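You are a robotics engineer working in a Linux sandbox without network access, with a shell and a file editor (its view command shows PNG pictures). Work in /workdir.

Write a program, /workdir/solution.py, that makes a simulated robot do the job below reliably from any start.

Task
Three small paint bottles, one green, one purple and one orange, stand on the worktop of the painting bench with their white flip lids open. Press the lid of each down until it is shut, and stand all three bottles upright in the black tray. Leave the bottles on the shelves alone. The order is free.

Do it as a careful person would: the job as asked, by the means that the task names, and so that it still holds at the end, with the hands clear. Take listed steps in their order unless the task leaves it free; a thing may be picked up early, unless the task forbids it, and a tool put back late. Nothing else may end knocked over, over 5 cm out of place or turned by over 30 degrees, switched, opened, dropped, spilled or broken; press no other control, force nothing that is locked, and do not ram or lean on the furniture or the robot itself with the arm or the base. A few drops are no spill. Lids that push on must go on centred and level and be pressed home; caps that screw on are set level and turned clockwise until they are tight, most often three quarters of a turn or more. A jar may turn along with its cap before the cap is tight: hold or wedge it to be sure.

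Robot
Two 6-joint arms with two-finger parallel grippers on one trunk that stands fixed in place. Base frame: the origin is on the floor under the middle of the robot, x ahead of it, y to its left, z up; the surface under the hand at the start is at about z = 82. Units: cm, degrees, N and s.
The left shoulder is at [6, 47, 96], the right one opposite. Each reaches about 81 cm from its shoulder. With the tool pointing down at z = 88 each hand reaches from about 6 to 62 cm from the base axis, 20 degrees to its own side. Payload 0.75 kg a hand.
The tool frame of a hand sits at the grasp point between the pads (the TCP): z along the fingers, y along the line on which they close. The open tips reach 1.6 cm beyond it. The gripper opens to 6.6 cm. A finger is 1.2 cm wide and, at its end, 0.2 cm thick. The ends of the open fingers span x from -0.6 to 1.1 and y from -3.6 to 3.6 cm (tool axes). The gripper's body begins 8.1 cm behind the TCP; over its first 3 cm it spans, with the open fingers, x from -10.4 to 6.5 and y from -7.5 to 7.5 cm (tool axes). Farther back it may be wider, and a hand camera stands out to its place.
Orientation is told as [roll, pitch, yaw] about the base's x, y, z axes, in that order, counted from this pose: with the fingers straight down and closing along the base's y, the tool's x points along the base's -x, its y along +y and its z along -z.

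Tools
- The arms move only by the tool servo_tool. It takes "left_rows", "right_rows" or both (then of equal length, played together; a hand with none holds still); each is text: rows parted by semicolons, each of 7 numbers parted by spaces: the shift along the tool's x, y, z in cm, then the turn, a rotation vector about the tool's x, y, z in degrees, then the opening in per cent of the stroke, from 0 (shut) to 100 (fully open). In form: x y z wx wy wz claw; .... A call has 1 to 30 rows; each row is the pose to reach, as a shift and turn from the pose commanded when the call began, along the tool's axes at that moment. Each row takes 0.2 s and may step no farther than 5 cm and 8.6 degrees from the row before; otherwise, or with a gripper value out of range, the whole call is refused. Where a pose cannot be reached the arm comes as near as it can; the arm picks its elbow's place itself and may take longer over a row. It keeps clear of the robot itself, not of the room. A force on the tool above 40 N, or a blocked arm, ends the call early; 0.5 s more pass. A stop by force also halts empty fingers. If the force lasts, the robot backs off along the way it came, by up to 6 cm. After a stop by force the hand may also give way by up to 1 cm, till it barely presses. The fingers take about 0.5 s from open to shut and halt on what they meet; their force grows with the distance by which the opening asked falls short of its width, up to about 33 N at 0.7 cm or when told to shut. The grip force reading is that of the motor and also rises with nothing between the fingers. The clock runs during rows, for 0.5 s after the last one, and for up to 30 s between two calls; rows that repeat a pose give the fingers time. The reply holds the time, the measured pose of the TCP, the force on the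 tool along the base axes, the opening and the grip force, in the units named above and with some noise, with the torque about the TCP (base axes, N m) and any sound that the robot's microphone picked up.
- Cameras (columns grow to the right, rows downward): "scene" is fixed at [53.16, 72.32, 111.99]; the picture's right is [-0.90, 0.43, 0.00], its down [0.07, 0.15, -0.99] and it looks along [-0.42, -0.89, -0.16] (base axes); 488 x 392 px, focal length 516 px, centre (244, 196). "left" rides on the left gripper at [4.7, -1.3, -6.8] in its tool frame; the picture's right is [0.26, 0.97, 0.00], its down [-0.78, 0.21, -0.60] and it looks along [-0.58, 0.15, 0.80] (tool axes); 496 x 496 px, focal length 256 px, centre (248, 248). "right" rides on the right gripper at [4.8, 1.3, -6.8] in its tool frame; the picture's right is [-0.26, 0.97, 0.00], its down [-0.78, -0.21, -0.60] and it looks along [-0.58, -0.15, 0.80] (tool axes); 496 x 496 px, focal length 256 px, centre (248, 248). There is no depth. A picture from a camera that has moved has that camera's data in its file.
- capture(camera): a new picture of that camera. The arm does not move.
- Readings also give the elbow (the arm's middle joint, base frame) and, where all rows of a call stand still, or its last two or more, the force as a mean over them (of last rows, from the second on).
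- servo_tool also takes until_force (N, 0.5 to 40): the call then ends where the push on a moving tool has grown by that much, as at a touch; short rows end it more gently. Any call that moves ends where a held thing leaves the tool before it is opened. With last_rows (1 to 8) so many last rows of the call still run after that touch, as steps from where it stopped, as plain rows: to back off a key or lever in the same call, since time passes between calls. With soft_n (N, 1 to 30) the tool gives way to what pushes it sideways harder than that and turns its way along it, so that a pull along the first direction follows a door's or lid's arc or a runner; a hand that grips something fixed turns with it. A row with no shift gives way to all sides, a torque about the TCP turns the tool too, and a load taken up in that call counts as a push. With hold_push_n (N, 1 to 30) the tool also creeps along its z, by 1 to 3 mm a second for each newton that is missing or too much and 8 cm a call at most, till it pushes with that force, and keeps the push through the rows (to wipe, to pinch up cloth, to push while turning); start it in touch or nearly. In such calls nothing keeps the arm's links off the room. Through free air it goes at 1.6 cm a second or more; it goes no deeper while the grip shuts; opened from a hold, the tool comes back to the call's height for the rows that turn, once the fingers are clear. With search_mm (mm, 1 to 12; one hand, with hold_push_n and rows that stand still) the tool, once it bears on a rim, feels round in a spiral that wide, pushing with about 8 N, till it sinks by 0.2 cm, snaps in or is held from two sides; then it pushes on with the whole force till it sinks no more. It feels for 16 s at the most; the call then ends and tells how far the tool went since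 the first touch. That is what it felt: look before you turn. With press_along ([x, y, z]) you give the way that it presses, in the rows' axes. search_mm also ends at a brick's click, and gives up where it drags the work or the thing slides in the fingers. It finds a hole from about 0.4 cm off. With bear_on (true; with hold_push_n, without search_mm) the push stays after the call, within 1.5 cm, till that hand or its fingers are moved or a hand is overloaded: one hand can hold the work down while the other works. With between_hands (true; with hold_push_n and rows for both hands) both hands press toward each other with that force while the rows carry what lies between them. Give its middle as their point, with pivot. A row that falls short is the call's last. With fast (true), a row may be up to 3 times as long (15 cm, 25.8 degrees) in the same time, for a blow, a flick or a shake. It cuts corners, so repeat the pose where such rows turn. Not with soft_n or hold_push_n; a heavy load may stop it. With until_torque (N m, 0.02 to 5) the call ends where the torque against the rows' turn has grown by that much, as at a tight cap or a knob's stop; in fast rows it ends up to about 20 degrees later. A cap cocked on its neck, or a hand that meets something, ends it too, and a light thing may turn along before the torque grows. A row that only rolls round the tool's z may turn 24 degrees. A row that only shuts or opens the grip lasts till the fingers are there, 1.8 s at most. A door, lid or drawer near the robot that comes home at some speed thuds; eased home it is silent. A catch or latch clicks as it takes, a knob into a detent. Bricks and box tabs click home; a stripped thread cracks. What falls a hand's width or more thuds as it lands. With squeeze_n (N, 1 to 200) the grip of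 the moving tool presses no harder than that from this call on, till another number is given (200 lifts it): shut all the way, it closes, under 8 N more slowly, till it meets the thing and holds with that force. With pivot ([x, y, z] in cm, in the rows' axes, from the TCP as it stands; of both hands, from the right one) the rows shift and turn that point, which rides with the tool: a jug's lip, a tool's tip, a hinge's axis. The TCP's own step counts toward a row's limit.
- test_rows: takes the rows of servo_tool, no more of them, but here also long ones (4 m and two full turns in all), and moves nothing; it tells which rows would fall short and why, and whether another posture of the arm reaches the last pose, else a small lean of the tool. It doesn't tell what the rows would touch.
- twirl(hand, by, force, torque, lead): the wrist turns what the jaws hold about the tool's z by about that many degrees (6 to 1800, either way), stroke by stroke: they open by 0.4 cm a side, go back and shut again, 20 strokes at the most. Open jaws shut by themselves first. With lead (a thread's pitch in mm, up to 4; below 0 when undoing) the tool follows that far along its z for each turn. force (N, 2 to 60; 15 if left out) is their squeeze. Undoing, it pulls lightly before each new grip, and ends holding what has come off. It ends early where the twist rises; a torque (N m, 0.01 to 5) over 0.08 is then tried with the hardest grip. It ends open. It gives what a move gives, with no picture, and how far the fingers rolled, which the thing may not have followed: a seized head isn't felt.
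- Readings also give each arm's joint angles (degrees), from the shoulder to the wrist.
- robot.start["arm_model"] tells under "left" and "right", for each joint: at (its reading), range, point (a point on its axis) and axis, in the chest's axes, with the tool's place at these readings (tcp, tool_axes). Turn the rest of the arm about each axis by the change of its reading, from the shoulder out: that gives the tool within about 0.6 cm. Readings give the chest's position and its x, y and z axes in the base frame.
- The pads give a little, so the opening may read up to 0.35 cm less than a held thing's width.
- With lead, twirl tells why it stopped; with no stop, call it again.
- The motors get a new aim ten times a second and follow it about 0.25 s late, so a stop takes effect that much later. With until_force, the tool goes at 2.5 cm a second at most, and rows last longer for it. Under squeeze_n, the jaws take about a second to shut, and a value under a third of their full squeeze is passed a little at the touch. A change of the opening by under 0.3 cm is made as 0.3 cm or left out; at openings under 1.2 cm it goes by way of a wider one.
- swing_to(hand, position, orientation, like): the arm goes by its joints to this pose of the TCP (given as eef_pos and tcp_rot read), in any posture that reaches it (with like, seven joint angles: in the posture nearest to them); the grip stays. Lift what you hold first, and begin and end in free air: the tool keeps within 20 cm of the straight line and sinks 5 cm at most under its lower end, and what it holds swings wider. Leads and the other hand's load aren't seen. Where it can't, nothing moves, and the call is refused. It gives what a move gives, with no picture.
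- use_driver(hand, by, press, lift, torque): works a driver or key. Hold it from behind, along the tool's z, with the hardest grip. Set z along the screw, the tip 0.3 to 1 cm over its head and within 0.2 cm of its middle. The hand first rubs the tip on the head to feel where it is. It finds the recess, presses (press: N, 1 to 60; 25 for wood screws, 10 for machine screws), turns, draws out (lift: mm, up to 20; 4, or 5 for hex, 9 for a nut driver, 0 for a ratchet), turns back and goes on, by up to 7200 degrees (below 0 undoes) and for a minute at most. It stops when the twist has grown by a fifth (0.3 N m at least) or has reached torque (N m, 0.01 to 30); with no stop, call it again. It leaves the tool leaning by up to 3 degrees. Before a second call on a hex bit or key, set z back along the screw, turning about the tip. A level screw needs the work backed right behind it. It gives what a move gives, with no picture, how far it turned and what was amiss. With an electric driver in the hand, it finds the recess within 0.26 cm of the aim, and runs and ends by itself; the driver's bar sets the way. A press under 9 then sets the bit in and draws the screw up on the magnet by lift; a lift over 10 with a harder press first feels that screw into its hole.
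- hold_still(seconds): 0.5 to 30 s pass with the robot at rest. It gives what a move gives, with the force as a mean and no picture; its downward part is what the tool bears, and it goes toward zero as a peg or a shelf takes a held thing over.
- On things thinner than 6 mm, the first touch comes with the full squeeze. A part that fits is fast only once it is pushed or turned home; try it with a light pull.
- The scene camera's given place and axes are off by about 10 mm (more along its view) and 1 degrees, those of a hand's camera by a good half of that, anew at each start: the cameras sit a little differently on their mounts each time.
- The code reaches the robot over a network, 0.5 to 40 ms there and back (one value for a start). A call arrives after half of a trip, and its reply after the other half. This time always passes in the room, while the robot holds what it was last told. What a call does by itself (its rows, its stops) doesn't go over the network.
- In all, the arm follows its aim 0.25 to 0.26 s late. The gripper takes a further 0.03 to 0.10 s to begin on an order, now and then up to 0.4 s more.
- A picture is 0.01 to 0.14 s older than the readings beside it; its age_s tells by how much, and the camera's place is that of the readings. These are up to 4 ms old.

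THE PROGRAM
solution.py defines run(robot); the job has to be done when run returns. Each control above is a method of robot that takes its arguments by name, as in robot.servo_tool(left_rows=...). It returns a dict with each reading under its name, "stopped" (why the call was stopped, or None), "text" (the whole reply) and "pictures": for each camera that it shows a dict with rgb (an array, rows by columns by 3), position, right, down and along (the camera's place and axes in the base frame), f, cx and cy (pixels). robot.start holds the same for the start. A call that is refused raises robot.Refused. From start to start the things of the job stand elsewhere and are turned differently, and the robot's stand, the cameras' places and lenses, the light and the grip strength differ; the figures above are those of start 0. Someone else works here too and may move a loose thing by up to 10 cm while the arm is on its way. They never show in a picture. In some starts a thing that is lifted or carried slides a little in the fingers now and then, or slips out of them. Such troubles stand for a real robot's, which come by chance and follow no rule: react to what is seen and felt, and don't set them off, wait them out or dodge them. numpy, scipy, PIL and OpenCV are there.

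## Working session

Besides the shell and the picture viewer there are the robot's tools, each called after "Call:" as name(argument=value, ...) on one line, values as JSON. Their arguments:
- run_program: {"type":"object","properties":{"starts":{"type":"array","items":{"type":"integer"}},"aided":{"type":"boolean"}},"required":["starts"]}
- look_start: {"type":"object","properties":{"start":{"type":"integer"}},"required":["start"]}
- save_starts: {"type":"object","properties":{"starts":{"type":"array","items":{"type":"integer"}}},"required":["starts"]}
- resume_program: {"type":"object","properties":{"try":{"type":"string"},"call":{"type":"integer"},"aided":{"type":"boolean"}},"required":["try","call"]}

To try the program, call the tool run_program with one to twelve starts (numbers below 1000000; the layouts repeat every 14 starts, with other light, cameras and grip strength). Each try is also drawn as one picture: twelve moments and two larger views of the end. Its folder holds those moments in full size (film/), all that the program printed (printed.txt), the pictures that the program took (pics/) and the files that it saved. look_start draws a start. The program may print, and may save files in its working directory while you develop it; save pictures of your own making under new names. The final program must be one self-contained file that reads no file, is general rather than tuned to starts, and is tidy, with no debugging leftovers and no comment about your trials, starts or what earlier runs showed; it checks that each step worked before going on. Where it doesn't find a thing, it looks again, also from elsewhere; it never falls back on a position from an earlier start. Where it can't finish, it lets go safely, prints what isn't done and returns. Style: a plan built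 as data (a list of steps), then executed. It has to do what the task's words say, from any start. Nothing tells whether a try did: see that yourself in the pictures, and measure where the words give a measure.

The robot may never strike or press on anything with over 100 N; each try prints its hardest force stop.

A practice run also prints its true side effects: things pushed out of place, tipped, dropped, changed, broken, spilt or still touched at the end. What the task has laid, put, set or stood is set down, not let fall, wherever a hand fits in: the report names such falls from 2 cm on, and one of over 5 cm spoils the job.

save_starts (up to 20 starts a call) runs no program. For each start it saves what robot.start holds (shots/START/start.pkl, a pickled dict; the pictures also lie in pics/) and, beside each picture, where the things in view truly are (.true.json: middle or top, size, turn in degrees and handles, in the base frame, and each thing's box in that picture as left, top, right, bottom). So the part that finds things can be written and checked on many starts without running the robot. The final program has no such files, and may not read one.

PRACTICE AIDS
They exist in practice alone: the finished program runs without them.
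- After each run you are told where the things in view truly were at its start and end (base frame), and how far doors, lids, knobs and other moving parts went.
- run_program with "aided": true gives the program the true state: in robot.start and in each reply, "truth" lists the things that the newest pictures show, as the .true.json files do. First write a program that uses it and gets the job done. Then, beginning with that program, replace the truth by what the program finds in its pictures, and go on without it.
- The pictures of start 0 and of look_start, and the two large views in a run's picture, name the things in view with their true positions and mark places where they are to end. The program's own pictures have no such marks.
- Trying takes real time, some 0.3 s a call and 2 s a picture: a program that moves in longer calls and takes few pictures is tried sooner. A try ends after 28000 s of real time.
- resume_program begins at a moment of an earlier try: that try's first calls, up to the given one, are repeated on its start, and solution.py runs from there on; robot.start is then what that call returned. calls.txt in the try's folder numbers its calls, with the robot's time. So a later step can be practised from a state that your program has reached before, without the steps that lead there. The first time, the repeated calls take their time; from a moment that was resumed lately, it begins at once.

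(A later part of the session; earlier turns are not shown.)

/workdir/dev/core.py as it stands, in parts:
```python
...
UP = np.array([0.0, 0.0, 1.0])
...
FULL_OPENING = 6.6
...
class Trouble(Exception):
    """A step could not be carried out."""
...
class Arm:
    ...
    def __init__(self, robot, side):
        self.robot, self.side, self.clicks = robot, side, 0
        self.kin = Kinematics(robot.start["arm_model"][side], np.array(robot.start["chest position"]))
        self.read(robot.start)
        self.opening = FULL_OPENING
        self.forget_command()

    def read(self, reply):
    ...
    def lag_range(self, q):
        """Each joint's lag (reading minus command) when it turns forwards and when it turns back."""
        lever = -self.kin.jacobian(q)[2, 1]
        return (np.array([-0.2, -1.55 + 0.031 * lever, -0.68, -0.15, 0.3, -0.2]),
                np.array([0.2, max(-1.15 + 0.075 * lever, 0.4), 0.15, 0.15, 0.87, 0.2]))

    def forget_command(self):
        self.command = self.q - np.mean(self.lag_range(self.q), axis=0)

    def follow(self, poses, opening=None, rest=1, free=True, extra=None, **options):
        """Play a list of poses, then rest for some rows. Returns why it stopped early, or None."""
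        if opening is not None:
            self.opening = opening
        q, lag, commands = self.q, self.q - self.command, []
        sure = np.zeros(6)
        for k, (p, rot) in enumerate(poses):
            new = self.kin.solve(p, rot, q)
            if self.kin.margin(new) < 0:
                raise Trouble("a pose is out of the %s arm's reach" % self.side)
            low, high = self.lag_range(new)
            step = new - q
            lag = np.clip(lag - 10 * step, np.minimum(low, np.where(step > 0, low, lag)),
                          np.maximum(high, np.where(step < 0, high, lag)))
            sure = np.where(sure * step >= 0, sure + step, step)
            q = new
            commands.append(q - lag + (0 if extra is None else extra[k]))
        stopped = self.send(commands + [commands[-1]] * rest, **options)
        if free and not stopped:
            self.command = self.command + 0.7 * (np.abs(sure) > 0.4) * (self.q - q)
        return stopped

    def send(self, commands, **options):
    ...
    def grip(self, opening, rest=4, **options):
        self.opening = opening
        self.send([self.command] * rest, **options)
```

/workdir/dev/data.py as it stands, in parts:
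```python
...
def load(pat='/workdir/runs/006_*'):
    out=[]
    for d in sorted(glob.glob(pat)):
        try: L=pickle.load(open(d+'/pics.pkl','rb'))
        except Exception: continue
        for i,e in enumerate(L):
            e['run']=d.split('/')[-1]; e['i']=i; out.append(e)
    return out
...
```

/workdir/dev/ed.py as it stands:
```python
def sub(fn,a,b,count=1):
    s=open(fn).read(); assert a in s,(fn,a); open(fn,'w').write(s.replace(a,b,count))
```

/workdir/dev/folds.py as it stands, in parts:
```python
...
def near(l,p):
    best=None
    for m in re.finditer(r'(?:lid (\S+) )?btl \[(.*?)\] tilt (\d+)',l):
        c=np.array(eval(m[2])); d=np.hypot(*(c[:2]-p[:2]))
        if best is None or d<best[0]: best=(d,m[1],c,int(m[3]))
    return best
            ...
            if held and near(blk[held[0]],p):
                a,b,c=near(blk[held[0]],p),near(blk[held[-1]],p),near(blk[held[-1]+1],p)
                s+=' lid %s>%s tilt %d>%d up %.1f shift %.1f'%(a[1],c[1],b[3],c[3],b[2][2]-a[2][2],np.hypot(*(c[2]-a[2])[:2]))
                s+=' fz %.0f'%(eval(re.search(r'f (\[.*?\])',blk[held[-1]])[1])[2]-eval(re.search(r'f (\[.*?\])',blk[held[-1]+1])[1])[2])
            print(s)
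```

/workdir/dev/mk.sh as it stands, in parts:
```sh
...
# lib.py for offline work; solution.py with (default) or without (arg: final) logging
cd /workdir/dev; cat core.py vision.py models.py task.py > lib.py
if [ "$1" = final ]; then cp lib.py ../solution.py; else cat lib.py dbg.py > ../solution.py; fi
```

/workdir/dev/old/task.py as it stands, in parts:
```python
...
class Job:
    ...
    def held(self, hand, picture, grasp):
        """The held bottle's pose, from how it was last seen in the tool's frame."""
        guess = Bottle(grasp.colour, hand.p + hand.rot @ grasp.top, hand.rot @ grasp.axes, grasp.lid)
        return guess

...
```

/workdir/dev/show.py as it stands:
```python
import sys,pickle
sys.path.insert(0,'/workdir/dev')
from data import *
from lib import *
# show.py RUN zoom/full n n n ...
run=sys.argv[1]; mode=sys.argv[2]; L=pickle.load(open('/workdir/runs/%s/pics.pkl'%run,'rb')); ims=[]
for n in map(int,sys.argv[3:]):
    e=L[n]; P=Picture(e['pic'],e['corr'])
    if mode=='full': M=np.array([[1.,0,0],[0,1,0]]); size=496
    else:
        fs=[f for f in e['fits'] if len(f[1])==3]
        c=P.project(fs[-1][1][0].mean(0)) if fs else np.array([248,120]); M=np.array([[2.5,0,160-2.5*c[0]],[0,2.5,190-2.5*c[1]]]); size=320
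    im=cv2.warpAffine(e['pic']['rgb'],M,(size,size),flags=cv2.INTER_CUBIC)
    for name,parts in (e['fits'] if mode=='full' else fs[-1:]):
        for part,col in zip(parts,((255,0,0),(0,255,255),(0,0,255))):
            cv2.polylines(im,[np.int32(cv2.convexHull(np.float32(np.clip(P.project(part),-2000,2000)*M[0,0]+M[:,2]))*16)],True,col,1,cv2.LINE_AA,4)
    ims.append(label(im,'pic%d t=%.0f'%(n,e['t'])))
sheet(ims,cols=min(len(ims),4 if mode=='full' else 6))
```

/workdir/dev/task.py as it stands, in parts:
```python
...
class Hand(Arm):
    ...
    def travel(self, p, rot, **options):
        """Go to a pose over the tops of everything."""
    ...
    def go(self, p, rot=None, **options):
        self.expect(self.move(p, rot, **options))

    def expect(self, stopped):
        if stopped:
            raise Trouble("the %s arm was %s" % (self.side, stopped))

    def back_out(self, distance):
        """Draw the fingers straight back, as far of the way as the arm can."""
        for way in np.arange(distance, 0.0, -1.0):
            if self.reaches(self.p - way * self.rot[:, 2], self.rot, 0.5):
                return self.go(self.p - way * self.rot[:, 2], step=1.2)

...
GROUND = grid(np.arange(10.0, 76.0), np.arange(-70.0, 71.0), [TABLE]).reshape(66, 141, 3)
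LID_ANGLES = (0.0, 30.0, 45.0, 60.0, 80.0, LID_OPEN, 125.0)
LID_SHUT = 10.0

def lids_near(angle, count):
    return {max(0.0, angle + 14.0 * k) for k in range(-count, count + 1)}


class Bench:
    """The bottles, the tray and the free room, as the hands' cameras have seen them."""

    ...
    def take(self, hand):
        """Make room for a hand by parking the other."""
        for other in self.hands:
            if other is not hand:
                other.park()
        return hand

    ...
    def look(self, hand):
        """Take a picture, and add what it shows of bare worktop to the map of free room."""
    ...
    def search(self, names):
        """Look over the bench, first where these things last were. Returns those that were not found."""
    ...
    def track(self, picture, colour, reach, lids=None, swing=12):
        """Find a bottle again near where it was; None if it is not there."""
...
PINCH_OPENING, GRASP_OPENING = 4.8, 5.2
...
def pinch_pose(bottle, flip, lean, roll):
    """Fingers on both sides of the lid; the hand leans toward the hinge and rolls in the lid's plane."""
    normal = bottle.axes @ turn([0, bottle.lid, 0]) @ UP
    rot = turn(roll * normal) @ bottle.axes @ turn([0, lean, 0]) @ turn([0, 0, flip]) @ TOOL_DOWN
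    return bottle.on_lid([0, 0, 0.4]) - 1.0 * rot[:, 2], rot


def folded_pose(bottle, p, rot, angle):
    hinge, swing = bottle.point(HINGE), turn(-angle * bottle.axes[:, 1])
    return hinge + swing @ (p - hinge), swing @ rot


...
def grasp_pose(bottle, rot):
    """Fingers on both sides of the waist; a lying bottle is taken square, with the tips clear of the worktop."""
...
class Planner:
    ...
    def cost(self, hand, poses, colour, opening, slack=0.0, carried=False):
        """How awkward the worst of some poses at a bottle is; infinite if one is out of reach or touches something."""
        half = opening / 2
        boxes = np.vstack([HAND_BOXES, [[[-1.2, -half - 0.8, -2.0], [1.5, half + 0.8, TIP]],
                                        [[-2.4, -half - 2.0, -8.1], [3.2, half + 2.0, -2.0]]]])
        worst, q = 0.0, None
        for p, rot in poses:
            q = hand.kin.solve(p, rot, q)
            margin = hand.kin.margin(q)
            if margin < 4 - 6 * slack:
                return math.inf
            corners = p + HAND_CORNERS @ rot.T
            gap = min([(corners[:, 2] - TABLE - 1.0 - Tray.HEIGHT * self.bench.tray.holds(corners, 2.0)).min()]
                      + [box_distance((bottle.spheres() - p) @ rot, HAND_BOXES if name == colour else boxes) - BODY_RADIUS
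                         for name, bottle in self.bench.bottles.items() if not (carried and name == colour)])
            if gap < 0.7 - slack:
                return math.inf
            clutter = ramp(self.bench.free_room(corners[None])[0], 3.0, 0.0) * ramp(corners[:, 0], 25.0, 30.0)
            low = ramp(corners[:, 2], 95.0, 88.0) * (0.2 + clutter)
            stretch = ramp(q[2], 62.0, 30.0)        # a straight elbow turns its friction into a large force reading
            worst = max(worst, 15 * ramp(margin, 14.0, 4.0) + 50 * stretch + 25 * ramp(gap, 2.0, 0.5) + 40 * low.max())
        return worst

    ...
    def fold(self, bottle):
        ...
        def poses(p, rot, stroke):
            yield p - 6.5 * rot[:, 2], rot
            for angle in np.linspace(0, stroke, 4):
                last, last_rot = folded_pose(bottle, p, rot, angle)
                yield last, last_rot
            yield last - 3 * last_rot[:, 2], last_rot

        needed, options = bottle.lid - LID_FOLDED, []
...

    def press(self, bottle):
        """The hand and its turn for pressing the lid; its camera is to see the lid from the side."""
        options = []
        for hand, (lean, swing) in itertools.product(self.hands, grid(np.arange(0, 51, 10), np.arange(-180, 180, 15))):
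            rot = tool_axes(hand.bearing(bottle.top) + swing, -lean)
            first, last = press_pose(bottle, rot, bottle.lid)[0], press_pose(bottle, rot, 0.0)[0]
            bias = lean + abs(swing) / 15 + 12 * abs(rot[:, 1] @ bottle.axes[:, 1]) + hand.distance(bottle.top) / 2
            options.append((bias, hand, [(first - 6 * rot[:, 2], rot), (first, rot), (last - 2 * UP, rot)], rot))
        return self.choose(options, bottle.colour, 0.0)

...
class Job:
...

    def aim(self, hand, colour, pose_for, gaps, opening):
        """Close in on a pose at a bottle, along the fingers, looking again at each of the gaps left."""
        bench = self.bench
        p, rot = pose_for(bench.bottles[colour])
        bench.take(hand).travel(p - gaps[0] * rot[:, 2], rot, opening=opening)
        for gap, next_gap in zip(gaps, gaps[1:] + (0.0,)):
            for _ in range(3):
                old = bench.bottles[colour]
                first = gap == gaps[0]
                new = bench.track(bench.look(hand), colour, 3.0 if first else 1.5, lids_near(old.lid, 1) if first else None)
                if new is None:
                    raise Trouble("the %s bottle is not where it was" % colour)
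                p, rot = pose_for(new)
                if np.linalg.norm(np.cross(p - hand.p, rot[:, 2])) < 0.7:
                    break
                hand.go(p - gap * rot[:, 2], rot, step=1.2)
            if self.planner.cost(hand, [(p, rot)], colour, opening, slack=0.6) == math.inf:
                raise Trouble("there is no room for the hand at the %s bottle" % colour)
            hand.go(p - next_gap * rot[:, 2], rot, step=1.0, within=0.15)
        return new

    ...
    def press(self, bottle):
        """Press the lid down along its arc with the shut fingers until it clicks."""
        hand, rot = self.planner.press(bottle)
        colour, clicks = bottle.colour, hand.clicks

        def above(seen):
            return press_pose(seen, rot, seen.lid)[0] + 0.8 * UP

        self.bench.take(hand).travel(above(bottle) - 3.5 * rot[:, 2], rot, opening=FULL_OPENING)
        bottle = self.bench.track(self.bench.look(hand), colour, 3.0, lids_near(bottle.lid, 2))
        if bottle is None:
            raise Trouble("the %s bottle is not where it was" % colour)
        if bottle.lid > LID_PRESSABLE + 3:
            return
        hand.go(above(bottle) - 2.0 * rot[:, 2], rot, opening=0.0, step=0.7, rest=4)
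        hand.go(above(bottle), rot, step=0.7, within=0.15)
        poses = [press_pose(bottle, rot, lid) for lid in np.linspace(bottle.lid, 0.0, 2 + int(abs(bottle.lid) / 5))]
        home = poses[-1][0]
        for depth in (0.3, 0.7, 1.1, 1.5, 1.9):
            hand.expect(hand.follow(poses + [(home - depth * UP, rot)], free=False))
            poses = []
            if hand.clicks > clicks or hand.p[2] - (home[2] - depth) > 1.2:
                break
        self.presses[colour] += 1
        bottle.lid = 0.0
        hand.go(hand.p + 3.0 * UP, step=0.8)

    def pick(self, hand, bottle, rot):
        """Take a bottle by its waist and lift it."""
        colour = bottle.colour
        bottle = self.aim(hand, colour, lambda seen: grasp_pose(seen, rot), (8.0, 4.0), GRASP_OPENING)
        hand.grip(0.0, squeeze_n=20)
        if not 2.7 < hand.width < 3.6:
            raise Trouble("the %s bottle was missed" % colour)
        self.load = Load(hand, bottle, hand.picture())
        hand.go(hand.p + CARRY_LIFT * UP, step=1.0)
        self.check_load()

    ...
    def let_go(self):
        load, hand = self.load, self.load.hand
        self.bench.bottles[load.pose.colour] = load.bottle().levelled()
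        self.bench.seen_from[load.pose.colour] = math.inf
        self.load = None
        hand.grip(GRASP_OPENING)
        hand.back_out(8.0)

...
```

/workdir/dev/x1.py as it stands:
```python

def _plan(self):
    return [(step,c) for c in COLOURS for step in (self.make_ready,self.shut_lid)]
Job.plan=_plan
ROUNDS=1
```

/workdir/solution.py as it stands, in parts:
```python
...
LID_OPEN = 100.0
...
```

```bash
cd /workdir/dev; cat > /tmp/p3.py <<'EOF'
import sys; sys.path.insert(0,'/workdir/dev')
from ed import sub
T='task.py'
sub('core.py','''    def forget_command(self):
        self.command = self.q - np.mean(self.lag_range(self.q), axis=0)
''','''    def neutral_command(self):
        """The command under which the arm stays where it is, whether it touches something or not."""
        return self.q - np.mean(self.lag_range(self.q), axis=0)
''')
sub('core.py','''        self.opening = FULL_OPENING
        self.forget_command()
''','''        self.opening = FULL_OPENING
        self.command = self.neutral_command()
''')
sub('core.py','''                self.forget_command()
''','''                self.command = self.neutral_command()
''')
sub('core.py','''        self.send([self.command] * rest, **options)
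''','''        self.send([self.command] * rest, **options)

    def release(self, opening):
        """Take the push off what is held, so that the hand does not drop, then open the fingers."""
        self.send([self.neutral_command()] * 2)
        self.grip(opening)
''')
sub('core.py',', free=True, extra=None, **options)',', free=True, **options)')
sub('core.py','''        for k, (p, rot) in enumerate(poses):''','''        for p, rot in poses:''')
sub('core.py','commands.append(q - lag + (0 if extra is None else extra[k]))','commands.append(q - lag)')
sub(T,'''LID_ANGLES = (0.0, 30.0, 45.0, 60.0, 80.0, LID_OPEN, 125.0)''','''LID_ANGLES = (0.0, 15.0, 30.0, 45.0, 60.0, 80.0, LID_OPEN, 125.0, 148.0)''')
sub(T,'''

def lids_near(angle, count):
    return {max(0.0, angle + 14.0 * k) for k in range(-count, count + 1)}

''','''
''')
sub(T,'''            yield last - 3 * last_rot[:, 2], last_rot
''','''            yield last - 5.5 * last_rot[:, 2], last_rot
''')
sub(T,'''            yield p - 6.5 * rot[:, 2], rot
''','''            yield p - 5.5 * rot[:, 2], rot
''')
s=open(T).read()
a=s.index('    def aim(self'); b=s.index('    def press(self, bottle):\n        """Press the lid down')
s=s[:a]+'''    def sight(self, hand, colour, reach, lids=None):
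        bottle = self.bench.track(self.bench.look(hand), colour, reach, lids)
        if bottle is None:
            raise Trouble("the %s bottle is not where it was" % colour)
        return bottle

    def approach(self, hand, colour, p, rot, gap, opening):
        """Go to a gap's distance from a pose, and look at the bottle from there."""
        self.bench.take(hand).travel(p - gap * rot[:, 2], rot, opening=opening)
        return self.sight(hand, colour, 3.0, LID_ANGLES)

    def close_in(self, hand, bottle, pose_for, gaps):
        """Go on to a pose at a bottle, along the fingers, looking again after each move aside and at each gap."""
        for gap, next_gap in zip(gaps, gaps[1:] + (0.0,)):
            for _ in range(2):
                p, rot = pose_for(bottle)
                if np.linalg.norm(np.cross(p - hand.p, rot[:, 2])) < 0.7:
                    break
                hand.go(p - gap * rot[:, 2], rot, step=1.2)
                bottle = self.sight(hand, bottle.colour, 1.5)
            p, rot = pose_for(bottle)
            if self.planner.cost(hand, [(p, rot)], bottle.colour, hand.opening, slack=0.6) == math.inf:
                raise Trouble("there is no room for the hand at the %s bottle" % bottle.colour)
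            hand.go(p - next_gap * rot[:, 2], rot, step=1.0, within=0.15)
            if next_gap:
                bottle = self.sight(hand, bottle.colour, 1.5)
        return bottle

    def fold(self, bottle):
        """Swing the lid forward between the fingers: pushed from behind, it would tip the bottle over.

        As the hand turns it strays from its reading; a look from each end of the stroke shows by how much.
        """
        hand, (pinch, stroke) = self.planner.fold(bottle)
        colour, lid, first = bottle.colour, bottle.lid, pinch_pose(bottle, *pinch)
        from_end = self.approach(hand, colour, *folded_pose(bottle, *first, stroke), 5.5, PINCH_OPENING)
        if abs(from_end.lid - lid) > 15:
            return
        bottle = self.approach(hand, colour, *first, 5.5, PINCH_OPENING)
        stray = np.clip(from_end.top - bottle.top, -1.0, 1.0)
        bottle = self.close_in(hand, bottle, lambda seen: pinch_pose(seen, *pinch), (5.5, 2.0))
        hand.grip(0.0, squeeze_n=22)
        if not 1.8 < hand.width < 3.0:
            raise Trouble("the %s bottle's lid was missed" % colour)
        poses = []
        for share in np.linspace(0, 1, 10)[1:]:
            p, rot = folded_pose(bottle, hand.p, hand.rot, share * stroke)
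            poses.append((p + share * stray - (0.1 + 0.4 * share) * UP, rot))       # the push keeps the bottle on its foot
        hand.expect(hand.follow(poses, free=False))
        bottle.lid -= stroke
        hand.release(PINCH_OPENING)
        hand.back_out(5.0)

'''+s[b:]
open(T,'w').write(s)
sub(T,'''        self.bench.take(hand).travel(above(bottle) - 3.5 * rot[:, 2], rot, opening=FULL_OPENING)
        bottle = self.bench.track(self.bench.look(hand), colour, 3.0, lids_near(bottle.lid, 2))
        if bottle is None:
            raise Trouble("the %s bottle is not where it was" % colour)
''','''        bottle = self.approach(hand, colour, above(bottle), rot, 3.5, FULL_OPENING)
''')
sub(T,'''        bottle = self.aim(hand, colour, lambda seen: grasp_pose(seen, rot), (8.0, 4.0), GRASP_OPENING)
''','''        bottle = self.approach(hand, colour, *grasp_pose(bottle, rot), 8.0, GRASP_OPENING)
        bottle = self.close_in(hand, bottle, lambda seen: grasp_pose(seen, rot), (8.0, 4.0))
''')
sub(T,'''        hand.grip(GRASP_OPENING)
        hand.back_out(8.0)''','''        hand.release(GRASP_OPENING)
        hand.back_out(8.0)''')
sub('folds.py',"a,b,c=near(blk[held[0]],p),near(blk[held[-1]],p),near(blk[held[-1]+1],p)","a,b,c=near(blk[held[0]],p),near(blk[held[1]],p),near(blk[held[-1]+1],p); tr=[np.array(re.search(r'-> <\\w+ \\[(.*?)\\]',x)[1].split(),float) for x in blk if 'track' in x]; s+=' stray %s'%np.round(tr[0]-tr[1],1)")
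sub('folds.py',"' lid %s>%s tilt %d>%d up %.1f shift %.1f'%(a[1],c[1],","' lid %s>%s>%s tilt %d>%d up %.1f shift %.1f'%(a[1],b[1],c[1],")
sub('folds.py',"blk[held[-1]])[1])[2]","blk[held[1]])[1])[2]")
EOF
python /tmp/p3.py; ./mk.sh; cat x1.py >> ../solution.py; python t11.py | cut -c1-200
```

```text
0  l[0 0 0]29 l[0 5 0]29 P0 l30 [ 0. -0.] n17 | r[ 0 15  0]29 r[ 0 15  0]29 P0 r10 [ 6.3 -0. ] n14 | l[ 0 15  0]29 l[ 0 15  0]29 P0 l20 [-6.3  0. ] n22 | 1.8s
1  r[ 0 10  0]29 r[ 0 10  0]29 P0 r10 [-6.3  0. ] n8 | l[ 0 15  0]29 l[ 0 15  0]29 P0 l10 [ 0. -0.] n24 | l[ 0 10  0]29 l[ 0 10  0]29 P0 l10 [ 6.3 -0. ] n23 | 0.6s
2  l[ 0 15  0]29 l[ 0 15  0]29 P0 l20 [ 0. -0.] n13 | l[ 0 15  0]29 l[ 0 15  0]29 P0 l10 [6.3 0. ] n17 | r[ 0 15  0]29 r[ 0 15  0]29 P0 r10 [-6.3 -0. ] n22 | 0.9s
3  l[ 0 15 15]29 l[ 0 10 15]29 P10 l40 [0. 0.] n16 | r[0 5 0]29 r[0 5 0]29 P0 r10 [-6.3  0. ] n16 | l[ 0 15  0]29 l[ 0 15  0]29 P0 l25 [6.3 2.8] n24 | 3.0s
4  l[ 0 40  0]29 l[ 0 40  0]29 P20 r30 [0. 0.] n16 | l[ 0 15  0]29 l[ 0 15  0]29 P0 l25 [-6.3 -2.8] n16 | r[ 0 15  0]29 r[ 0 15  0]29 P0 r10 [6.3 0. ] n19 | 2.2s
5  r[180  15   0]29 r[180  15   0]29 P0 r10 [-6.3 -0. ] n10 | l[0 5 0]29 l[0 5 0]29 P0 l15 [-0.   2.8] n21 | l[ 0 15  0]29 l[ 0 15  0]29 P0 l10 [6.3 2.8] n24 | 0.9s
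6  l[ 0 15  0]29 l[ 0 15  0]29 P0 r10 [0. 0.] n14 | r[180  15   0]29 r[180  15   0]29 P0 r10 [-6.3  0. ] n17 | l[ 0 15  0]29 l[ 0 15  0]29 P0 l25 [ 6.3 -0. ] n23 | 0.6s
7  r[180  15   0]29 r[180  15   0]29 P0 r10 [ 6.3 -0. ] n13 | l[ 0 15  0]29 l[ 0 15  0]29 P0 l10 [0. 0.] n18 | l[ 0 15  0]29 l[ 0 15  0]29 P0 l10 [-6.3  0. ] n17 | 0.6s
8  l[ 0 15  0]29 l[ 0 15  0]29 P0 l15 [ 0. -0.] n14 | r[ 0 15  0]29 r[ 0 15  0]29 P0 r10 [-6.3  0. ] n17 | l[180  15   0]29 l[180  15   0]29 P0 l10 [6.3 0. ] n20 | 0.6s
9  l[0 0 0]29 l[0 5 0]29 P0 l25 [0. 0.] n21 | r[ 0 15  0]29 r[ 0 15  0]29 P0 r10 [ 6.3 -0. ] n18 | l[ 0 15  0]29 l[ 0 15  0]29 P0 l15 [-6.3  0. ] n18 | 0.9s
10  l[ 0 15  0]29 l[ 0 15  0]29 P0 l10 [0. 0.] n19 | r[ 0 15  0]29 r[ 0 15  0]29 P0 r10 [-6.3  0. ] n19 | l[ 0 15  0]29 l[ 0 15  0]29 P0 l10 [ 6.3 -0. ] n19 | 0.5s
11  r[0 5 0]29 r[ 0 10  0]29 P0 r10 [6.3 0. ] n10 | l[ 0 15  0]29 l[ 0 15  0]29 P0 l15 [0. 0.] n14 | l[180  35   0]29 l[180  35   0]29 P10 l10 [-6.3 -0. ] n12 | 0.6s
12  r[ 0 15  0]29 r[ 0 15  0]29 P0 r10 [ 6.3 -0. ] n13 | l[ 0 15  0]29 l[ 0 15  0]29 P0 l30 [0. 0.] n23 | l[ 0 15  0]29 l[ 0 15  0]29 P0 l15 [-6.3  0. ] n20 | 1.0s
13  r[ 0 15  0]29 r[ 0 15  0]29 P0 r10 [-6.3 -0. ] n7 | l[  0 -15   0]29 l[  0 -15   0]29 P10 l15 [0. 0.] n20 | l[ 0 15  0]29 l[ 0 15  0]29 P0 l10 [6.3 0. ] n21 | 0.6s
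```

Call:
run_program(starts=[3,11,12,111], aided=true)

```text
start 3: the program ran to its end; ended at 190 s after 125 calls; force stops 0; side effects: none; picture: runs/012_start3/film.png
truly, at the start (base frame, cm): flip lid middle [43.1, 7.0, 92.4], turned to 100.0 degrees (shut 0.0, open 150.0); settled paint bottle middle [44.2, 8.6, 86.5], turned 145.0 degrees; block tray top [37.7, -12.5, 82.4], turned 67.0 degrees; flip lid middle [50.9, -33.1, 92.4], turned to 100.0 degrees (shut 0.0, open 150.0); settled paint bottle middle [49.2, -34.0, 86.5], turned -61.0 degrees; flip lid middle [36.0, 26.1, 92.4], turned to 100.0 degrees (shut 0.0, open 150.0); settled paint bottle middle [35.0, 27.7, 86.5], turned -148.0 degrees; soil block tray middle [37.7, -12.5, 83.2], turned 67.0 degrees; medium clay pot middle [59.5, -16.0, 87.3], turned 148.0 degrees; wide paint brush middle [53.8, 3.7, 83.1], turned 0.0 degrees; wooden name board middle [57.5, 74.0, 82.4], turned -87.0 degrees; wide paint brush middle [56.5, 3.5, 83.1], turned 0.0 degrees; wide paint brush middle [59.2, 3.3, 83.1], turned 0.0 degrees; banded clay pot middle [61.0, -30.0, 87.3], turned -91.0 degrees; ceramic brush rest middle [58.0, 4.5, 82.3], turned -90.0 degrees; wide paint brush middle [61.9, 3.1, 83.1], turned 0.0 degrees
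truly, at the end (base frame, cm): flip lid middle [43.9, 7.7, 91.6], turned to -0.0 degrees (shut 0.0, open 150.0); settled paint bottle middle [43.9, 7.7, 86.5], turned 148.0 degrees; block tray top [37.7, -12.5, 82.4], turned 67.0 degrees; flip lid middle [49.0, -33.8, 91.6], turned to -0.0 degrees (shut 0.0, open 150.0); settled paint bottle middle [49.0, -33.8, 86.5], turned -58.0 degrees; flip lid middle [35.1, 27.8, 91.6], turned to -0.0 degrees (shut 0.0, open 150.0); settled paint bottle middle [35.1, 27.8, 86.5], turned -144.0 degrees; copper plant tag middle [55.5, -52.0, 82.1], turned -84.0 degrees; river pebble middle [57.0, -41.9, 83.1], turned 104.0 degrees; red paint jar middle [57.0, 35.0, 84.6], turned -90.0 degrees; copper plant tag middle [55.5, -61.0, 82.1], turned -88.0 degrees; banded clay pot middle [61.0, -30.0, 87.3], turned -91.0 degrees; yellow paint jar middle [57.0, 27.5, 84.6], turned -90.0 degrees; tags and pebbles drawer middle [43.4, -45.3, 69.7], slid to 0.0 (shut 0.0, open 33.0); soil block tray middle [37.7, -12.5, 83.2], turned 67.0 degrees
truly, parts that move: flip lid turns from 0 (shut) to 150 (open) degrees: 100 at the start, 100 to 100.5 on the way, 100.5 at the end; flip lid turns from 0 (shut) to 150 (open) degrees: 100 at the start, 100 to 100 on the way, 100 at the end; flip lid turns from 0 (shut) to 150 (open) degrees: 100 at the start, 100 to 100 on the way, 100 at the end; tags and pebbles drawer slides from 0 (shut) to 330 (open) mm: 0 at the start, 0 to 0 on the way, 0 at the end; dryer switch turns from 0 (shut) to 44 (open) degrees: -0 at the start, -0 to -0 on the way, -0 at the end; banding wheel speed dial turns from 0 (shut) to 140 (open) degrees: 0 at the start, 0 to 0 on the way, 0 at the end; markers drawer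 slides from 0 (shut) to 330 (open) mm: 0 at the start, 0 to 0 on the way, 0 at the end; flip lid turns from 0 (shut) to 150 (open) degrees: 75.6 at the start, 75.6 to 75.6 on the way, 75.6 at the end
Not done: the green bottle does not stand in the tray.
Not done: the orange bottle does not stand in the tray.
Not done: the purple bottle does not stand in the tray.

start 11: the program ran to its end; ended at 205 s after 140 calls; force stops 0; side effects: none; picture: runs/012_start11/film.png
truly, at the start (base frame, cm): flip lid middle [47.7, 16.7, 92.4], turned to 100.0 degrees (shut 0.0, open 150.0); settled paint bottle middle [49.1, 15.4, 86.5], turned 45.0 degrees; block tray top [37.7, -1.7, 82.4], turned -97.0 degrees; flip lid middle [44.9, -19.7, 92.4], turned to 100.0 degrees (shut 0.0, open 150.0); settled paint bottle middle [43.1, -19.2, 86.5], turned -106.0 degrees; flip lid middle [33.6, 17.2, 92.4], turned to 100.0 degrees (shut 0.0, open 150.0); settled paint bottle middle [32.0, 16.1, 86.5], turned -54.0 degrees; soil block tray middle [37.7, -1.7, 83.2], turned -97.0 degrees; wooden name board middle [57.5, 74.0, 82.4], turned -87.0 degrees; wide paint brush middle [53.8, 3.7, 83.1], turned 0.0 degrees; brushes drawer middle [43.4, 65.3, 69.7], slid to 0.0 (shut 0.0, open 33.0); small clay saucer middle [59.5, 89.0, 83.1], turned 173.0 degrees; wide paint brush middle [56.5, 3.5, 83.1], turned 0.0 degrees; medium clay pot middle [59.5, -16.0, 87.3], turned 147.0 degrees; ceramic brush rest middle [58.0, 4.5, 82.3], turned -90.0 degrees; wide paint brush middle [59.2, 3.3, 83.1], turned 0.0 degrees
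truly, at the end (base frame, cm): flip lid middle [47.9, 16.6, 91.6], turned to -0.0 degrees (shut 0.0, open 150.0); settled paint bottle middle [47.8, 16.6, 86.5], turned 43.0 degrees; block tray top [37.7, -1.7, 82.4], turned -97.0 degrees; flip lid middle [43.3, -19.1, 91.6], turned to -0.0 degrees (shut 0.0, open 150.0); settled paint bottle middle [43.3, -19.1, 86.5], turned -106.0 degrees; flip lid middle [32.1, 15.8, 91.6], turned to -0.0 degrees (shut 0.0, open 150.0); settled paint bottle middle [32.1, 15.9, 86.5], turned -54.0 degrees; river pebble middle [57.0, -41.9, 83.1], turned 104.0 degrees; copper plant tag middle [55.5, -52.0, 82.1], turned -84.0 degrees; red paint jar middle [57.0, 35.0, 84.6], turned -90.0 degrees; copper plant tag middle [55.5, -61.0, 82.1], turned -88.0 degrees; banded clay pot middle [61.0, -30.0, 87.3], turned -91.0 degrees; yellow paint jar middle [57.0, 27.5, 84.6], turned -90.0 degrees; tags and pebbles drawer middle [43.4, -45.3, 69.7], slid to 0.0 (shut 0.0, open 33.0); blue paint jar middle [57.0, 20.0, 84.6], turned -90.0 degrees
truly, parts that move: flip lid turns from 0 (shut) to 150 (open) degrees: 100 at the start, 100 to 100 on the way, 100 at the end; flip lid turns from 0 (shut) to 150 (open) degrees: 100 at the start, 100 to 100 on the way, 100 at the end; flip lid turns from 0 (shut) to 150 (open) degrees: 100 at the start, 100 to 100 on the way, 100 at the end; brushes drawer slides from 0 (shut) to 330 (open) mm: 0 at the start, 0 to 0 on the way, 0 at the end; tags and pebbles drawer slides from 0 (shut) to 330 (open) mm: 0 at the start, 0 to 0 on the way, 0 at the end; banding wheel speed dial turns from 0 (shut) to 140 (open) degrees: 0 at the start, 0 to 0 on the way, 0 at the end; flip lid turns from 0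 (shut) to 150 (open) degrees: 100.4 at the start, 100.4 to 100.4 on the way, 100.4 at the end; flip lid turns from 0 (shut) to 150 (open) degrees: 77 at the start, 77 to 77 on the way, 77 at the end
Not done: the green bottle does not stand in the tray.
Not done: the orange bottle does not stand in the tray.
Not done: the purple bottle does not stand in the tray.

start 12: the program ran to its end; ended at 188 s after 123 calls; force stops 0; side effects: none; picture: runs/012_start12/film.png
truly, at the start (base frame, cm): flip lid middle [39.0, 16.6, 92.4], turned to 100.0 degrees (shut 0.0, open 150.0); settled paint bottle middle [38.8, 14.7, 86.5], turned -6.0 degrees; block tray top [34.5, -10.1, 82.4], turned -53.0 degrees; flip lid middle [39.9, -30.5, 92.4], turned to 100.0 degrees (shut 0.0, open 150.0); settled paint bottle middle [38.9, -32.1, 86.5], turned -32.0 degrees; flip lid middle [39.5, 22.8, 92.4], turned to 100.0 degrees (shut 0.0, open 150.0); settled paint bottle middle [37.7, 22.1, 86.5], turned -69.0 degrees; soil block tray middle [34.5, -10.1, 83.2], turned -53.0 degrees; wide paint brush middle [53.8, 3.7, 83.1], turned 0.0 degrees; blue paint jar middle [57.0, 20.0, 84.6], turned -90.0 degrees; wide paint brush middle [56.5, 3.5, 83.1], turned 0.0 degrees; yellow paint jar middle [57.0, 27.5, 84.6], turned -90.0 degrees; ceramic brush rest middle [58.0, 4.5, 82.3], turned -90.0 degrees; wide paint brush middle [59.2, 3.3, 83.1], turned 0.0 degrees; markers drawer middle [43.4, 10.0, 69.7], slid to 0.0 (shut 0.0, open 33.0); wide paint brush middle [61.9, 3.1, 83.1], turned 0.0 degrees
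truly, at the end (base frame, cm): flip lid middle [38.7, 14.5, 91.6], turned to -0.0 degrees (shut 0.0, open 150.0); settled paint bottle middle [38.7, 14.6, 86.5], turned -8.0 degrees; block tray top [34.5, -10.1, 82.4], turned -53.0 degrees; flip lid middle [39.2, -32.5, 91.6], turned to -0.0 degrees (shut 0.0, open 150.0); settled paint bottle middle [39.2, -32.5, 86.5], turned -33.0 degrees; flip lid middle [37.7, 22.1, 91.6], turned to -0.0 degrees (shut 0.0, open 150.0); settled paint bottle middle [37.7, 22.1, 86.5], turned -67.0 degrees; river pebble middle [57.0, -41.9, 83.1], turned 104.0 degrees; copper plant tag middle [55.5, -52.0, 82.1], turned -84.0 degrees; red paint jar middle [57.0, 35.0, 84.6], turned -90.0 degrees; copper plant tag middle [55.5, -61.0, 82.1], turned -88.0 degrees; yellow paint jar middle [57.0, 27.5, 84.6], turned -90.0 degrees; banded clay pot middle [61.0, -30.0, 87.3], turned -91.0 degrees; tags and pebbles drawer middle [43.4, -45.3, 69.7], slid to 0.0 (shut 0.0, open 33.0); soil block tray middle [34.5, -10.1, 83.2], turned -53.0 degrees; blue paint jar middle [57.0, 20.0, 84.6], turned -90.0 degrees
truly, parts that move: flip lid turns from 0 (shut) to 150 (open) degrees: 100 at the start, 100 to 100 on the way, 100 at the end; flip lid turns from 0 (shut) to 150 (open) degrees: 100 at the start, 100 to 100 on the way, 100 at the end; flip lid turns from 0 (shut) to 150 (open) degrees: 100 at the start, -0 to 100 on the way, -0 at the end; markers drawer slides from 0 (shut) to 330 (open) mm: 0 at the start, 0 to 0 on the way, 0 at the end; tags and pebbles drawer slides from 0 (shut) to 330 (open) mm: 0 at the start, 0 to 0 on the way, 0 at the end; flip lid turns from 0 (shut) to 150 (open) degrees: 100.6 at the start, 100.6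 to 100.6 on the way, 100.6 at the end; flip lid turns from 0 (shut) to 150 (open) degrees: 74.2 at the start, 74.2 to 74.5 on the way, 74.5 at the end; flip lid turns from 0 (shut) to 150 (open) degrees: 74.5 at the start, 74.5 to 74.7 on the way, 74.7 at the end
Not done: the green bottle does not stand in the tray.
Not done: the orange bottle does not stand in the tray.
Not done: the purple bottle does not stand in the tray.

start 111: the program ran to its end; ended at 203 s after 138 calls; force stops 0; side effects: none; picture: runs/012_start111/film.png
truly, at the start (base frame, cm): flip lid middle [49.9, 13.7, 92.4], turned to 100.0 degrees (shut 0.0, open 150.0); settled paint bottle middle [49.4, 15.6, 86.5], turned -164.0 degrees; block tray top [30.6, -5.8, 82.4], turned 87.0 degrees; flip lid middle [33.6, -19.9, 92.4], turned to 100.0 degrees (shut 0.0, open 150.0); settled paint bottle middle [31.8, -20.4, 86.5], turned -73.0 degrees; flip lid middle [29.5, 30.8, 92.4], turned to 100.0 degrees (shut 0.0, open 150.0); settled paint bottle middle [29.8, 28.9, 86.5], turned 9.0 degrees; soil block tray middle [30.6, -5.8, 83.2], turned 87.0 degrees; wide paint brush middle [53.8, 3.7, 83.1], turned 0.0 degrees; wide paint brush middle [56.5, 3.5, 83.1], turned 0.0 degrees; medium clay pot middle [59.5, -16.0, 87.3], turned 147.0 degrees; ceramic brush rest middle [58.0, 4.5, 82.3], turned -90.0 degrees; wide paint brush middle [59.2, 3.3, 83.1], turned 0.0 degrees; blue paint jar middle [57.0, 20.0, 84.6], turned -90.0 degrees; yellow paint jar middle [57.0, 27.5, 84.6], turned -90.0 degrees; wide paint brush middle [61.9, 3.1, 83.1], turned 0.0 degrees
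truly, at the end (base frame, cm): flip lid middle [50.4, 14.7, 91.6], turned to 0.1 degrees (shut 0.0, open 150.0); settled paint bottle middle [50.4, 14.7, 86.5], turned -160.0 degrees; block tray top [30.6, -5.8, 82.4], turned 87.0 degrees; flip lid middle [31.7, -20.6, 91.6], turned to -0.0 degrees (shut 0.0, open 150.0); settled paint bottle middle [31.7, -20.6, 86.5], turned -76.0 degrees; flip lid middle [30.0, 28.6, 91.6], turned to -0.0 degrees (shut 0.0, open 150.0); settled paint bottle middle [30.0, 28.6, 86.5], turned 7.0 degrees; river pebble middle [57.0, -41.9, 83.1], turned 104.0 degrees; copper plant tag middle [55.5, -52.0, 82.1], turned -84.0 degrees; red paint jar middle [57.0, 35.0, 84.6], turned -90.0 degrees; copper plant tag middle [55.5, -61.0, 82.1], turned -88.0 degrees; banded clay pot middle [61.0, -30.0, 87.3], turned -91.0 degrees; yellow paint jar middle [57.0, 27.5, 84.6], turned -90.0 degrees; tags and pebbles drawer middle [43.4, -45.3, 69.7], slid to 0.0 (shut 0.0, open 33.0)
truly, parts that move: flip lid turns from 0 (shut) to 150 (open) degrees: 100 at the start, 100 to 100 on the way, 100 at the end; flip lid turns from 0 (shut) to 150 (open) degrees: 100 at the start, 99.9 to 100 on the way, 99.9 at the end; flip lid turns from 0 (shut) to 150 (open) degrees: 100 at the start, 100 to 100 on the way, 100 at the end; markers drawer slides from 0 (shut) to 330 (open) mm: 0 at the start, 0 to 0 on the way, 0 at the end; tags and pebbles drawer slides from 0 (shut) to 330 (open) mm: 0 at the start, 0 to 0 on the way, 0 at the end; banding wheel speed dial turns from 0 (shut) to 140 (open) degrees: 0 at the start, 0 to 0 on the way, 0 at the end; banding wheel head turns from 0 (shut) to 360 (open) degrees: 0 at the start, 0 to 0 on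 the way, 0 at the end; flip lid turns from 0 (shut) to 150 (open) degrees: 99.7 at the start, 99.7 to 99.7 on the way, 99.7 at the end
Not done: the green bottle does not stand in the tray.
Not done: the orange bottle does not stand in the tray.
Not done: the purple bottle does not stand in the tray.
```

```bash
cd /workdir/dev; python folds.py 012; grep -v 'find_' ../runs/012_start11/log.txt | sed -n '/shut_lid  green/,/>> press/p' | grep -v 'w 4\.[78]' | cut -c1-190
```

```text
start11 gre  (left ([180 35 0] 28.1) stray [0.2 0.3 0. ] lid 100.4>77.0>77.5 tilt 4>0 up 0.1 shift 0.6 fz 7
start11 gre  (left ([180 35 0] 25.4) stray [ 0.3  0.2 -0.1] lid 77.6>59.9>60.2 tilt 7>0 up 0.1 shift 0.9 fz 6
start11 ora  (left ([ 0 15 0] 28.9) stray [ 0.2 -0.4  0.7] lid 100.1>70.8>70.7 tilt 0>0 up 0.0 shift 0.1 fz 7
start11 ora  (left ([ 0 15 0] 29.5) stray [ 0.2 -0.4  0.7] lid 70.9>40.9>40.6 tilt 0>0 up -0.1 shift 0.1 fz 11
start11 pur  (right ([0 5 0] 28.5) stray [0.1 0.1 0.2] lid 101.3>72.0>72.0 tilt 1>0 up 0.0 shift 0.0 fz -3
start11 pur  (right ([0 5 0] 27.6) stray [0.  0.1 0.2] lid 71.8>44.1>44.2 tilt 0>0 up 0.0 shift 0.1 fz -0
start111 gre  (left ([ 0 -15 0] 18.2)
start111 gre  (left ([ 0 -15 0] 28.6) stray [-0.6 -0.3 -0.2] lid 99.7>74.8>75.5 tilt 4>0 up 0.0 shift 0.6 fz -0
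start111 gre  (left ([ 0 -15 0] 30.0)
start111 gre  (left ([ 0 -15 0] 27.9)
start111 gre  (left ([ 0 -15 0] 29.2) stray [-0.7 -0.2 -0.2] lid 75.7>49.7>49.9 tilt 4>0 up 0.0 shift 0.7 fz 1
start111 ora  (left ([ 0 15 0] 28.6) stray [ 0.5 -0.2  0.7] lid 100.0>71.4>71.0 tilt 0>0 up 0.0 shift 0.3 fz 5
start111 ora  (left ([ 0 15 0] 29.5) stray [ 0.4 -0.1  0.6] lid 71.4>33.3>33.2 tilt 0>0 up -0.1 shift 0.1 fz 7
start111 pur  (right ([ 0 15 0] 27.7) stray [0.  0.1 0.4] lid 99.9>72.0>71.9 tilt 2>0 up 0.1 shift 0.1 fz 4
start111 pur  (right ([ 0 15 0] 31.0) stray [-0.1  0.1  0.5] lid 71.8>40.4>40.2 tilt 2>0 up 0.0 shift 0.2 fz 7
start12 gre  (left ([ 0 15 0] 27.7) stray [ 0.5 -0.2  1. ] lid 100.6>74.2>74.5 tilt 2>0 up 0.0 shift 0.0 fz 2
start12 gre  (left ([ 0 15 0] 30.3) stray [ 0.5 -0.3  1. ] lid 74.7>45.2>44.8 tilt 1>0 up 0.0 shift 0.1 fz 3
start12 ora  (left ([ 0 15 0] 28.6) stray [ 0.5 -0.3  0.7] lid 100.1>72.0>72.2 tilt 0>0 up 0.0 shift 0.2 fz -0
start12 ora  (left ([ 0 15 0] 29.4) stray [ 0.5 -0.4  0.7] lid 71.9>42.3>42.5 tilt 0>0 up 0.0 shift 0.1 fz 3
start12 pur  (right ([ 0 15 0] 28.1) stray [ 0.2 -0.1  0.6] lid 100.1>71.6>71.5 tilt 1>0 up 0.0 shift 0.4 fz 3
start12 pur  (right ([ 0 15 0] 30.2) stray [ 0.2 -0.2  0.6] lid 71.5>40.7>40.9 tilt 2>0 up 0.0 shift 0.1 fz 4
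start3 gre  (left ([ 0 15 15] 28.7) stray [-0.6  0.4 -0.7] lid 100.5>75.6>75.3 tilt 4>0 up 0.0 shift 0.4 fz -2
start3 gre  (left ([ 0 10 15] 29.3) stray [-0.6  0.3 -0.9] lid 75.4>49.8>49.2 tilt 4>0 up 0.1 shift 0.6 fz 4
start3 ora  (left ([ 0 15 0] 27.1) stray [-0.5 -0.1 -0.1] lid 100.1>72.2>71.4 tilt 0>0 up 0.0 shift 0.1 fz 4
start3 ora  (left ([ 0 10 0] 16.8) stray [-0.3  0.  -0.2] lid 71.6>53.8>54.0 tilt 0>0 up 0.0 shift 0.1 fz 7
start3 pur  (right ([0 5 0] 28.0) stray [ 0.2 -0.3  0.1] lid 100.5>72.7>73.1 tilt 0>0 up 0.0 shift 0.0 fz 4
start3 pur  (right ([0 5 0] 29.9) stray [ 0.2 -0.4  0. ] lid 72.9>42.1>42.1 tilt 0>0 up 0.0 shift 0.1 fz 6
  34.5 >> shut_lid  green
  34.5 >> press  <green [49.5 15.2 90.6] h133 lid-1 tilt0>
```

```bash
cd /workdir/dev; grep -v 'find_' ../runs/012_start11/log.txt | grep -v '   \. ' | head -24 | cut -c1-150; grep -v 'find_' ../runs/012_start111/log.txt | grep -v '   \. ' | head -40 | cut -c1-150; python - <<'EOF'
import pickle
L=pickle.load(open('/workdir/runs/012_start11/pics.pkl','rb'))
print(L[7]['truth'][:3], L[7].keys())
EOF
```

```text
  10.7    calibrate left -> False 0.1s
  13.9    calibrate left -> True 0.1s
  17.9    calibrate right -> True 0.1s
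  17.9 >> search  (tray green orange purple)
  21.6    record_tray  pic5 <tray [38.4 -1.7 81.3] 82 s0.83> -> None 0.0s
  27.1    record_tray  pic6 <tray [37.9 -1.3 82. ] 83 s0.91> -> None 0.0s
  27.1 >> make_ready  green
  27.1 >> inspect  green
  34.5    track  pic7 green 3.0 -> <green [49.5 15.2 90.6] h133 lid-1 tilt0> 1.0s
  34.5 >> shut_lid  green
  34.5 >> press  <green [49.5 15.2 90.6] h133 lid-1 tilt0>
  34.5    press  <green [49.5 15.2 90.6] h133 lid-1 tilt0> -> (left R(yaw-36 lean10)) 0.1s
  37.6    track  pic8 green 3.0 -> <green [49.7 15.1 91. ] h134 lid98 tilt0> 0.3s
  37.6 >> fold  <green [49.7 15.1 91. ] h134 lid98 tilt0>
  37.6    fold  <green [49.7 15.1 91. ] h134 lid98 tilt0> -> (left ([180  35   0] 28.1)) 0.1s
  39.6    track  pic9 green 3.0 -> <green [49.6 15.1 91. ] h134 lid99 tilt0> 0.2s
  42.5    track  pic10 green 3.0 -> <green [49.4 14.8 91. ] h139 lid85 tilt0> 0.3s
  44.0    track  pic11 green 1.5 -> <green [49.5 14.7 91.1] h133 lid90 tilt0> 0.1s
  46.9    track  pic12 green 1.5 -> <green [49.2 14.7 91.3] h134 lid95 tilt0> 0.1s
  59.6 >> fold  <green [49.2 14.7 91.3] h134 lid67 tilt0>
  59.6    fold  <green [49.2 14.7 91.3] h134 lid67 tilt0> -> (left ([180  35   0] 25.4)) 0.1s
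  61.0    track  pic13 green 3.0 -> <green [49.1 15.6 91.2] h135 lid78 tilt0> 0.2s
  63.9    track  pic14 green 3.0 -> <green [48.8 15.4 91.3] h133 lid63 tilt0> 0.1s
  65.0    track  pic15 green 1.5 -> <green [48.7 15.5 91.2] h133 lid65 tilt0> 0.0s
  10.7    calibrate left -> True 0.1s
  14.7    calibrate right -> True 0.1s
  14.7 >> search  (tray green orange purple)
  17.2    record_tray  pic4 <tray [31.5 -5.4 81.1] 87 s0.75> -> None 0.0s
  23.2 >> make_ready  green
  23.2 >> inspect  green
  30.6    track  pic6 green 3.0 -> <green [49.8 15.6 91.2] h-80 lid78 tilt0> 1.0s
  30.6 >> shut_lid  green
  30.6 >> fold  <green [49.8 15.6 91.2] h-80 lid78 tilt0>
  30.6    fold  <green [49.8 15.6 91.2] h-80 lid78 tilt0> -> (left ([  0 -15   0] 18.2)) 0.1s
  35.2    track  pic7 green 3.0 -> <green [49.2 15.5 90.7] h-76 lid99 tilt0> 0.3s
  35.2 >> fold  <green [49.2 15.5 90.7] h-76 lid99 tilt0>
  35.2    fold  <green [49.2 15.5 90.7] h-76 lid99 tilt0> -> (left ([  0 -15   0] 28.6)) 0.1s
  37.5    track  pic8 green 3.0 -> <green [49.  15.2 90.7] h-76 lid87 tilt0> 0.3s
  40.2    track  pic9 green 3.0 -> <green [49.6 15.5 90.9] h-75 lid100 tilt0> 0.2s
  44.9    track  pic10 green 1.5 -> <green [49.5 15.4 90.9] h-74 lid101 tilt0> 0.1s
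  54.7 >> fold  <green [49.5 15.4 90.9] h-74 lid72 tilt0>
  54.7    fold  <green [49.5 15.4 90.9] h-74 lid72 tilt0> -> (left ([  0 -15   0] 30.0)) 0.1s
  56.1    track  pic11 green 3.0 -> <green [49.2 15.  90.8] h-72 lid98 tilt0> 0.3s
  56.1 >> fold  <green [49.2 15.  90.8] h-72 lid98 tilt0>
  56.1    fold  <green [49.2 15.  90.8] h-72 lid98 tilt0> -> (left ([  0 -15   0] 27.9)) 0.0s
  57.8    track  pic12 green 3.0 -> <green [49.3 15.  90.8] h-72 lid71 tilt0> 0.3s
  57.8 >> fold  <green [49.3 15.  90.8] h-72 lid71 tilt0>
  57.8    fold  <green [49.3 15.  90.8] h-72 lid71 tilt0> -> (left ([  0 -15   0] 29.2)) 0.1s
  59.6    track  pic13 green 3.0 -> <green [49.3 14.9 90.8] h-74 lid71 tilt0> 0.2s
  62.3    track  pic14 green 3.0 -> <green [50.  15.1 91. ] h-73 lid78 tilt0> 0.1s
  63.5    track  pic15 green 1.5 -> <green [50.  15.1 90.9] h-73 lid78 tilt0> 0.0s
  68.0    track  pic16 green 1.5 -> <green [49.9 15.  90.9] h-72 lid75 tilt0> 0.0s
  78.6 >> press  <green [49.9 15.  90.9] h-72 lid46 tilt0>
  78.6    press  <green [49.9 15.  90.9] h-72 lid46 tilt0> -> (left R(yaw9 lean20)) 0.1s
  84.3    track  pic17 green 3.0 -> <green [51.1 14.8 91.3] h-68 lid49 tilt0> 0.1s
  92.5 >> make_ready  orange
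  92.5 >> inspect  orange
  95.4    track  pic18 orange 3.0 -> <orange [30.4 29.  91.1] h98 lid99 tilt0> 0.6s
  95.4 >> shut_lid  orange
  95.4 >> fold  <orange [30.4 29.  91.1] h98 lid99 tilt0>
  95.4    fold  <orange [30.4 29.  91.1] h98 lid99 tilt0> -> (left ([ 0 15  0] 28.6)) 0.0s
 102.2    track  pic19 orange 3.0 -> <orange [30.3 29.6 91.3] h99 lid95 tilt0> 0.1s
 104.5    track  pic20 orange 3.0 -> <orange [29.8 29.8 90.6] h98 lid100 tilt0> 0.1s
 105.6    track  pic21 orange 1.5 -> <orange [29.7 29.8 90.4] h98 lid100 tilt0> 0.1s
[{'name': 'flip lid', 'centre': [47.7, 16.7, 92.4], 'handles': [[47.4, 17.1, 93.7]], 'moves': 'turns', 'axis': [-0.7, -0.71, 0.0], 'pivot': [48.2, 16.3, 91.1], 'now': 100.0, 'shut_open': [0.0, 150.0]}, {'name': 'settled paint bottle', 'centre': [49.1, 15.4, 86.5], 'size': [3.2, 3.2, 9.1], 'yaw': 45.0, 'tilt': 0, 'foot_top_z': [82.0, 91.1]}, {'name': 'block tray', 'top': [37.7, -1.7, 82.4], 'size': [21.4, 13.4], 'yaw': -97.0}] dict_keys(['side', 'pic', 'p', 'rot', 'width', 'q', 'truth', 'corr', 'fits', 't'])
```

```bash
cd /workdir/dev; python show.py 012_start11 zoom 7 8 10 11 14 15; cp ../view/a.png ../view/b.png; python show.py 012_start111 zoom 6 7 8 11 12 14; python -c "
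import cv2,numpy as np
cv2.imwrite('/workdir/view/a.png',np.vstack([cv2.imread('/workdir/view/b.png'),cv2.imread('/workdir/view/a.png')]))"
```

```text
(no output)
```

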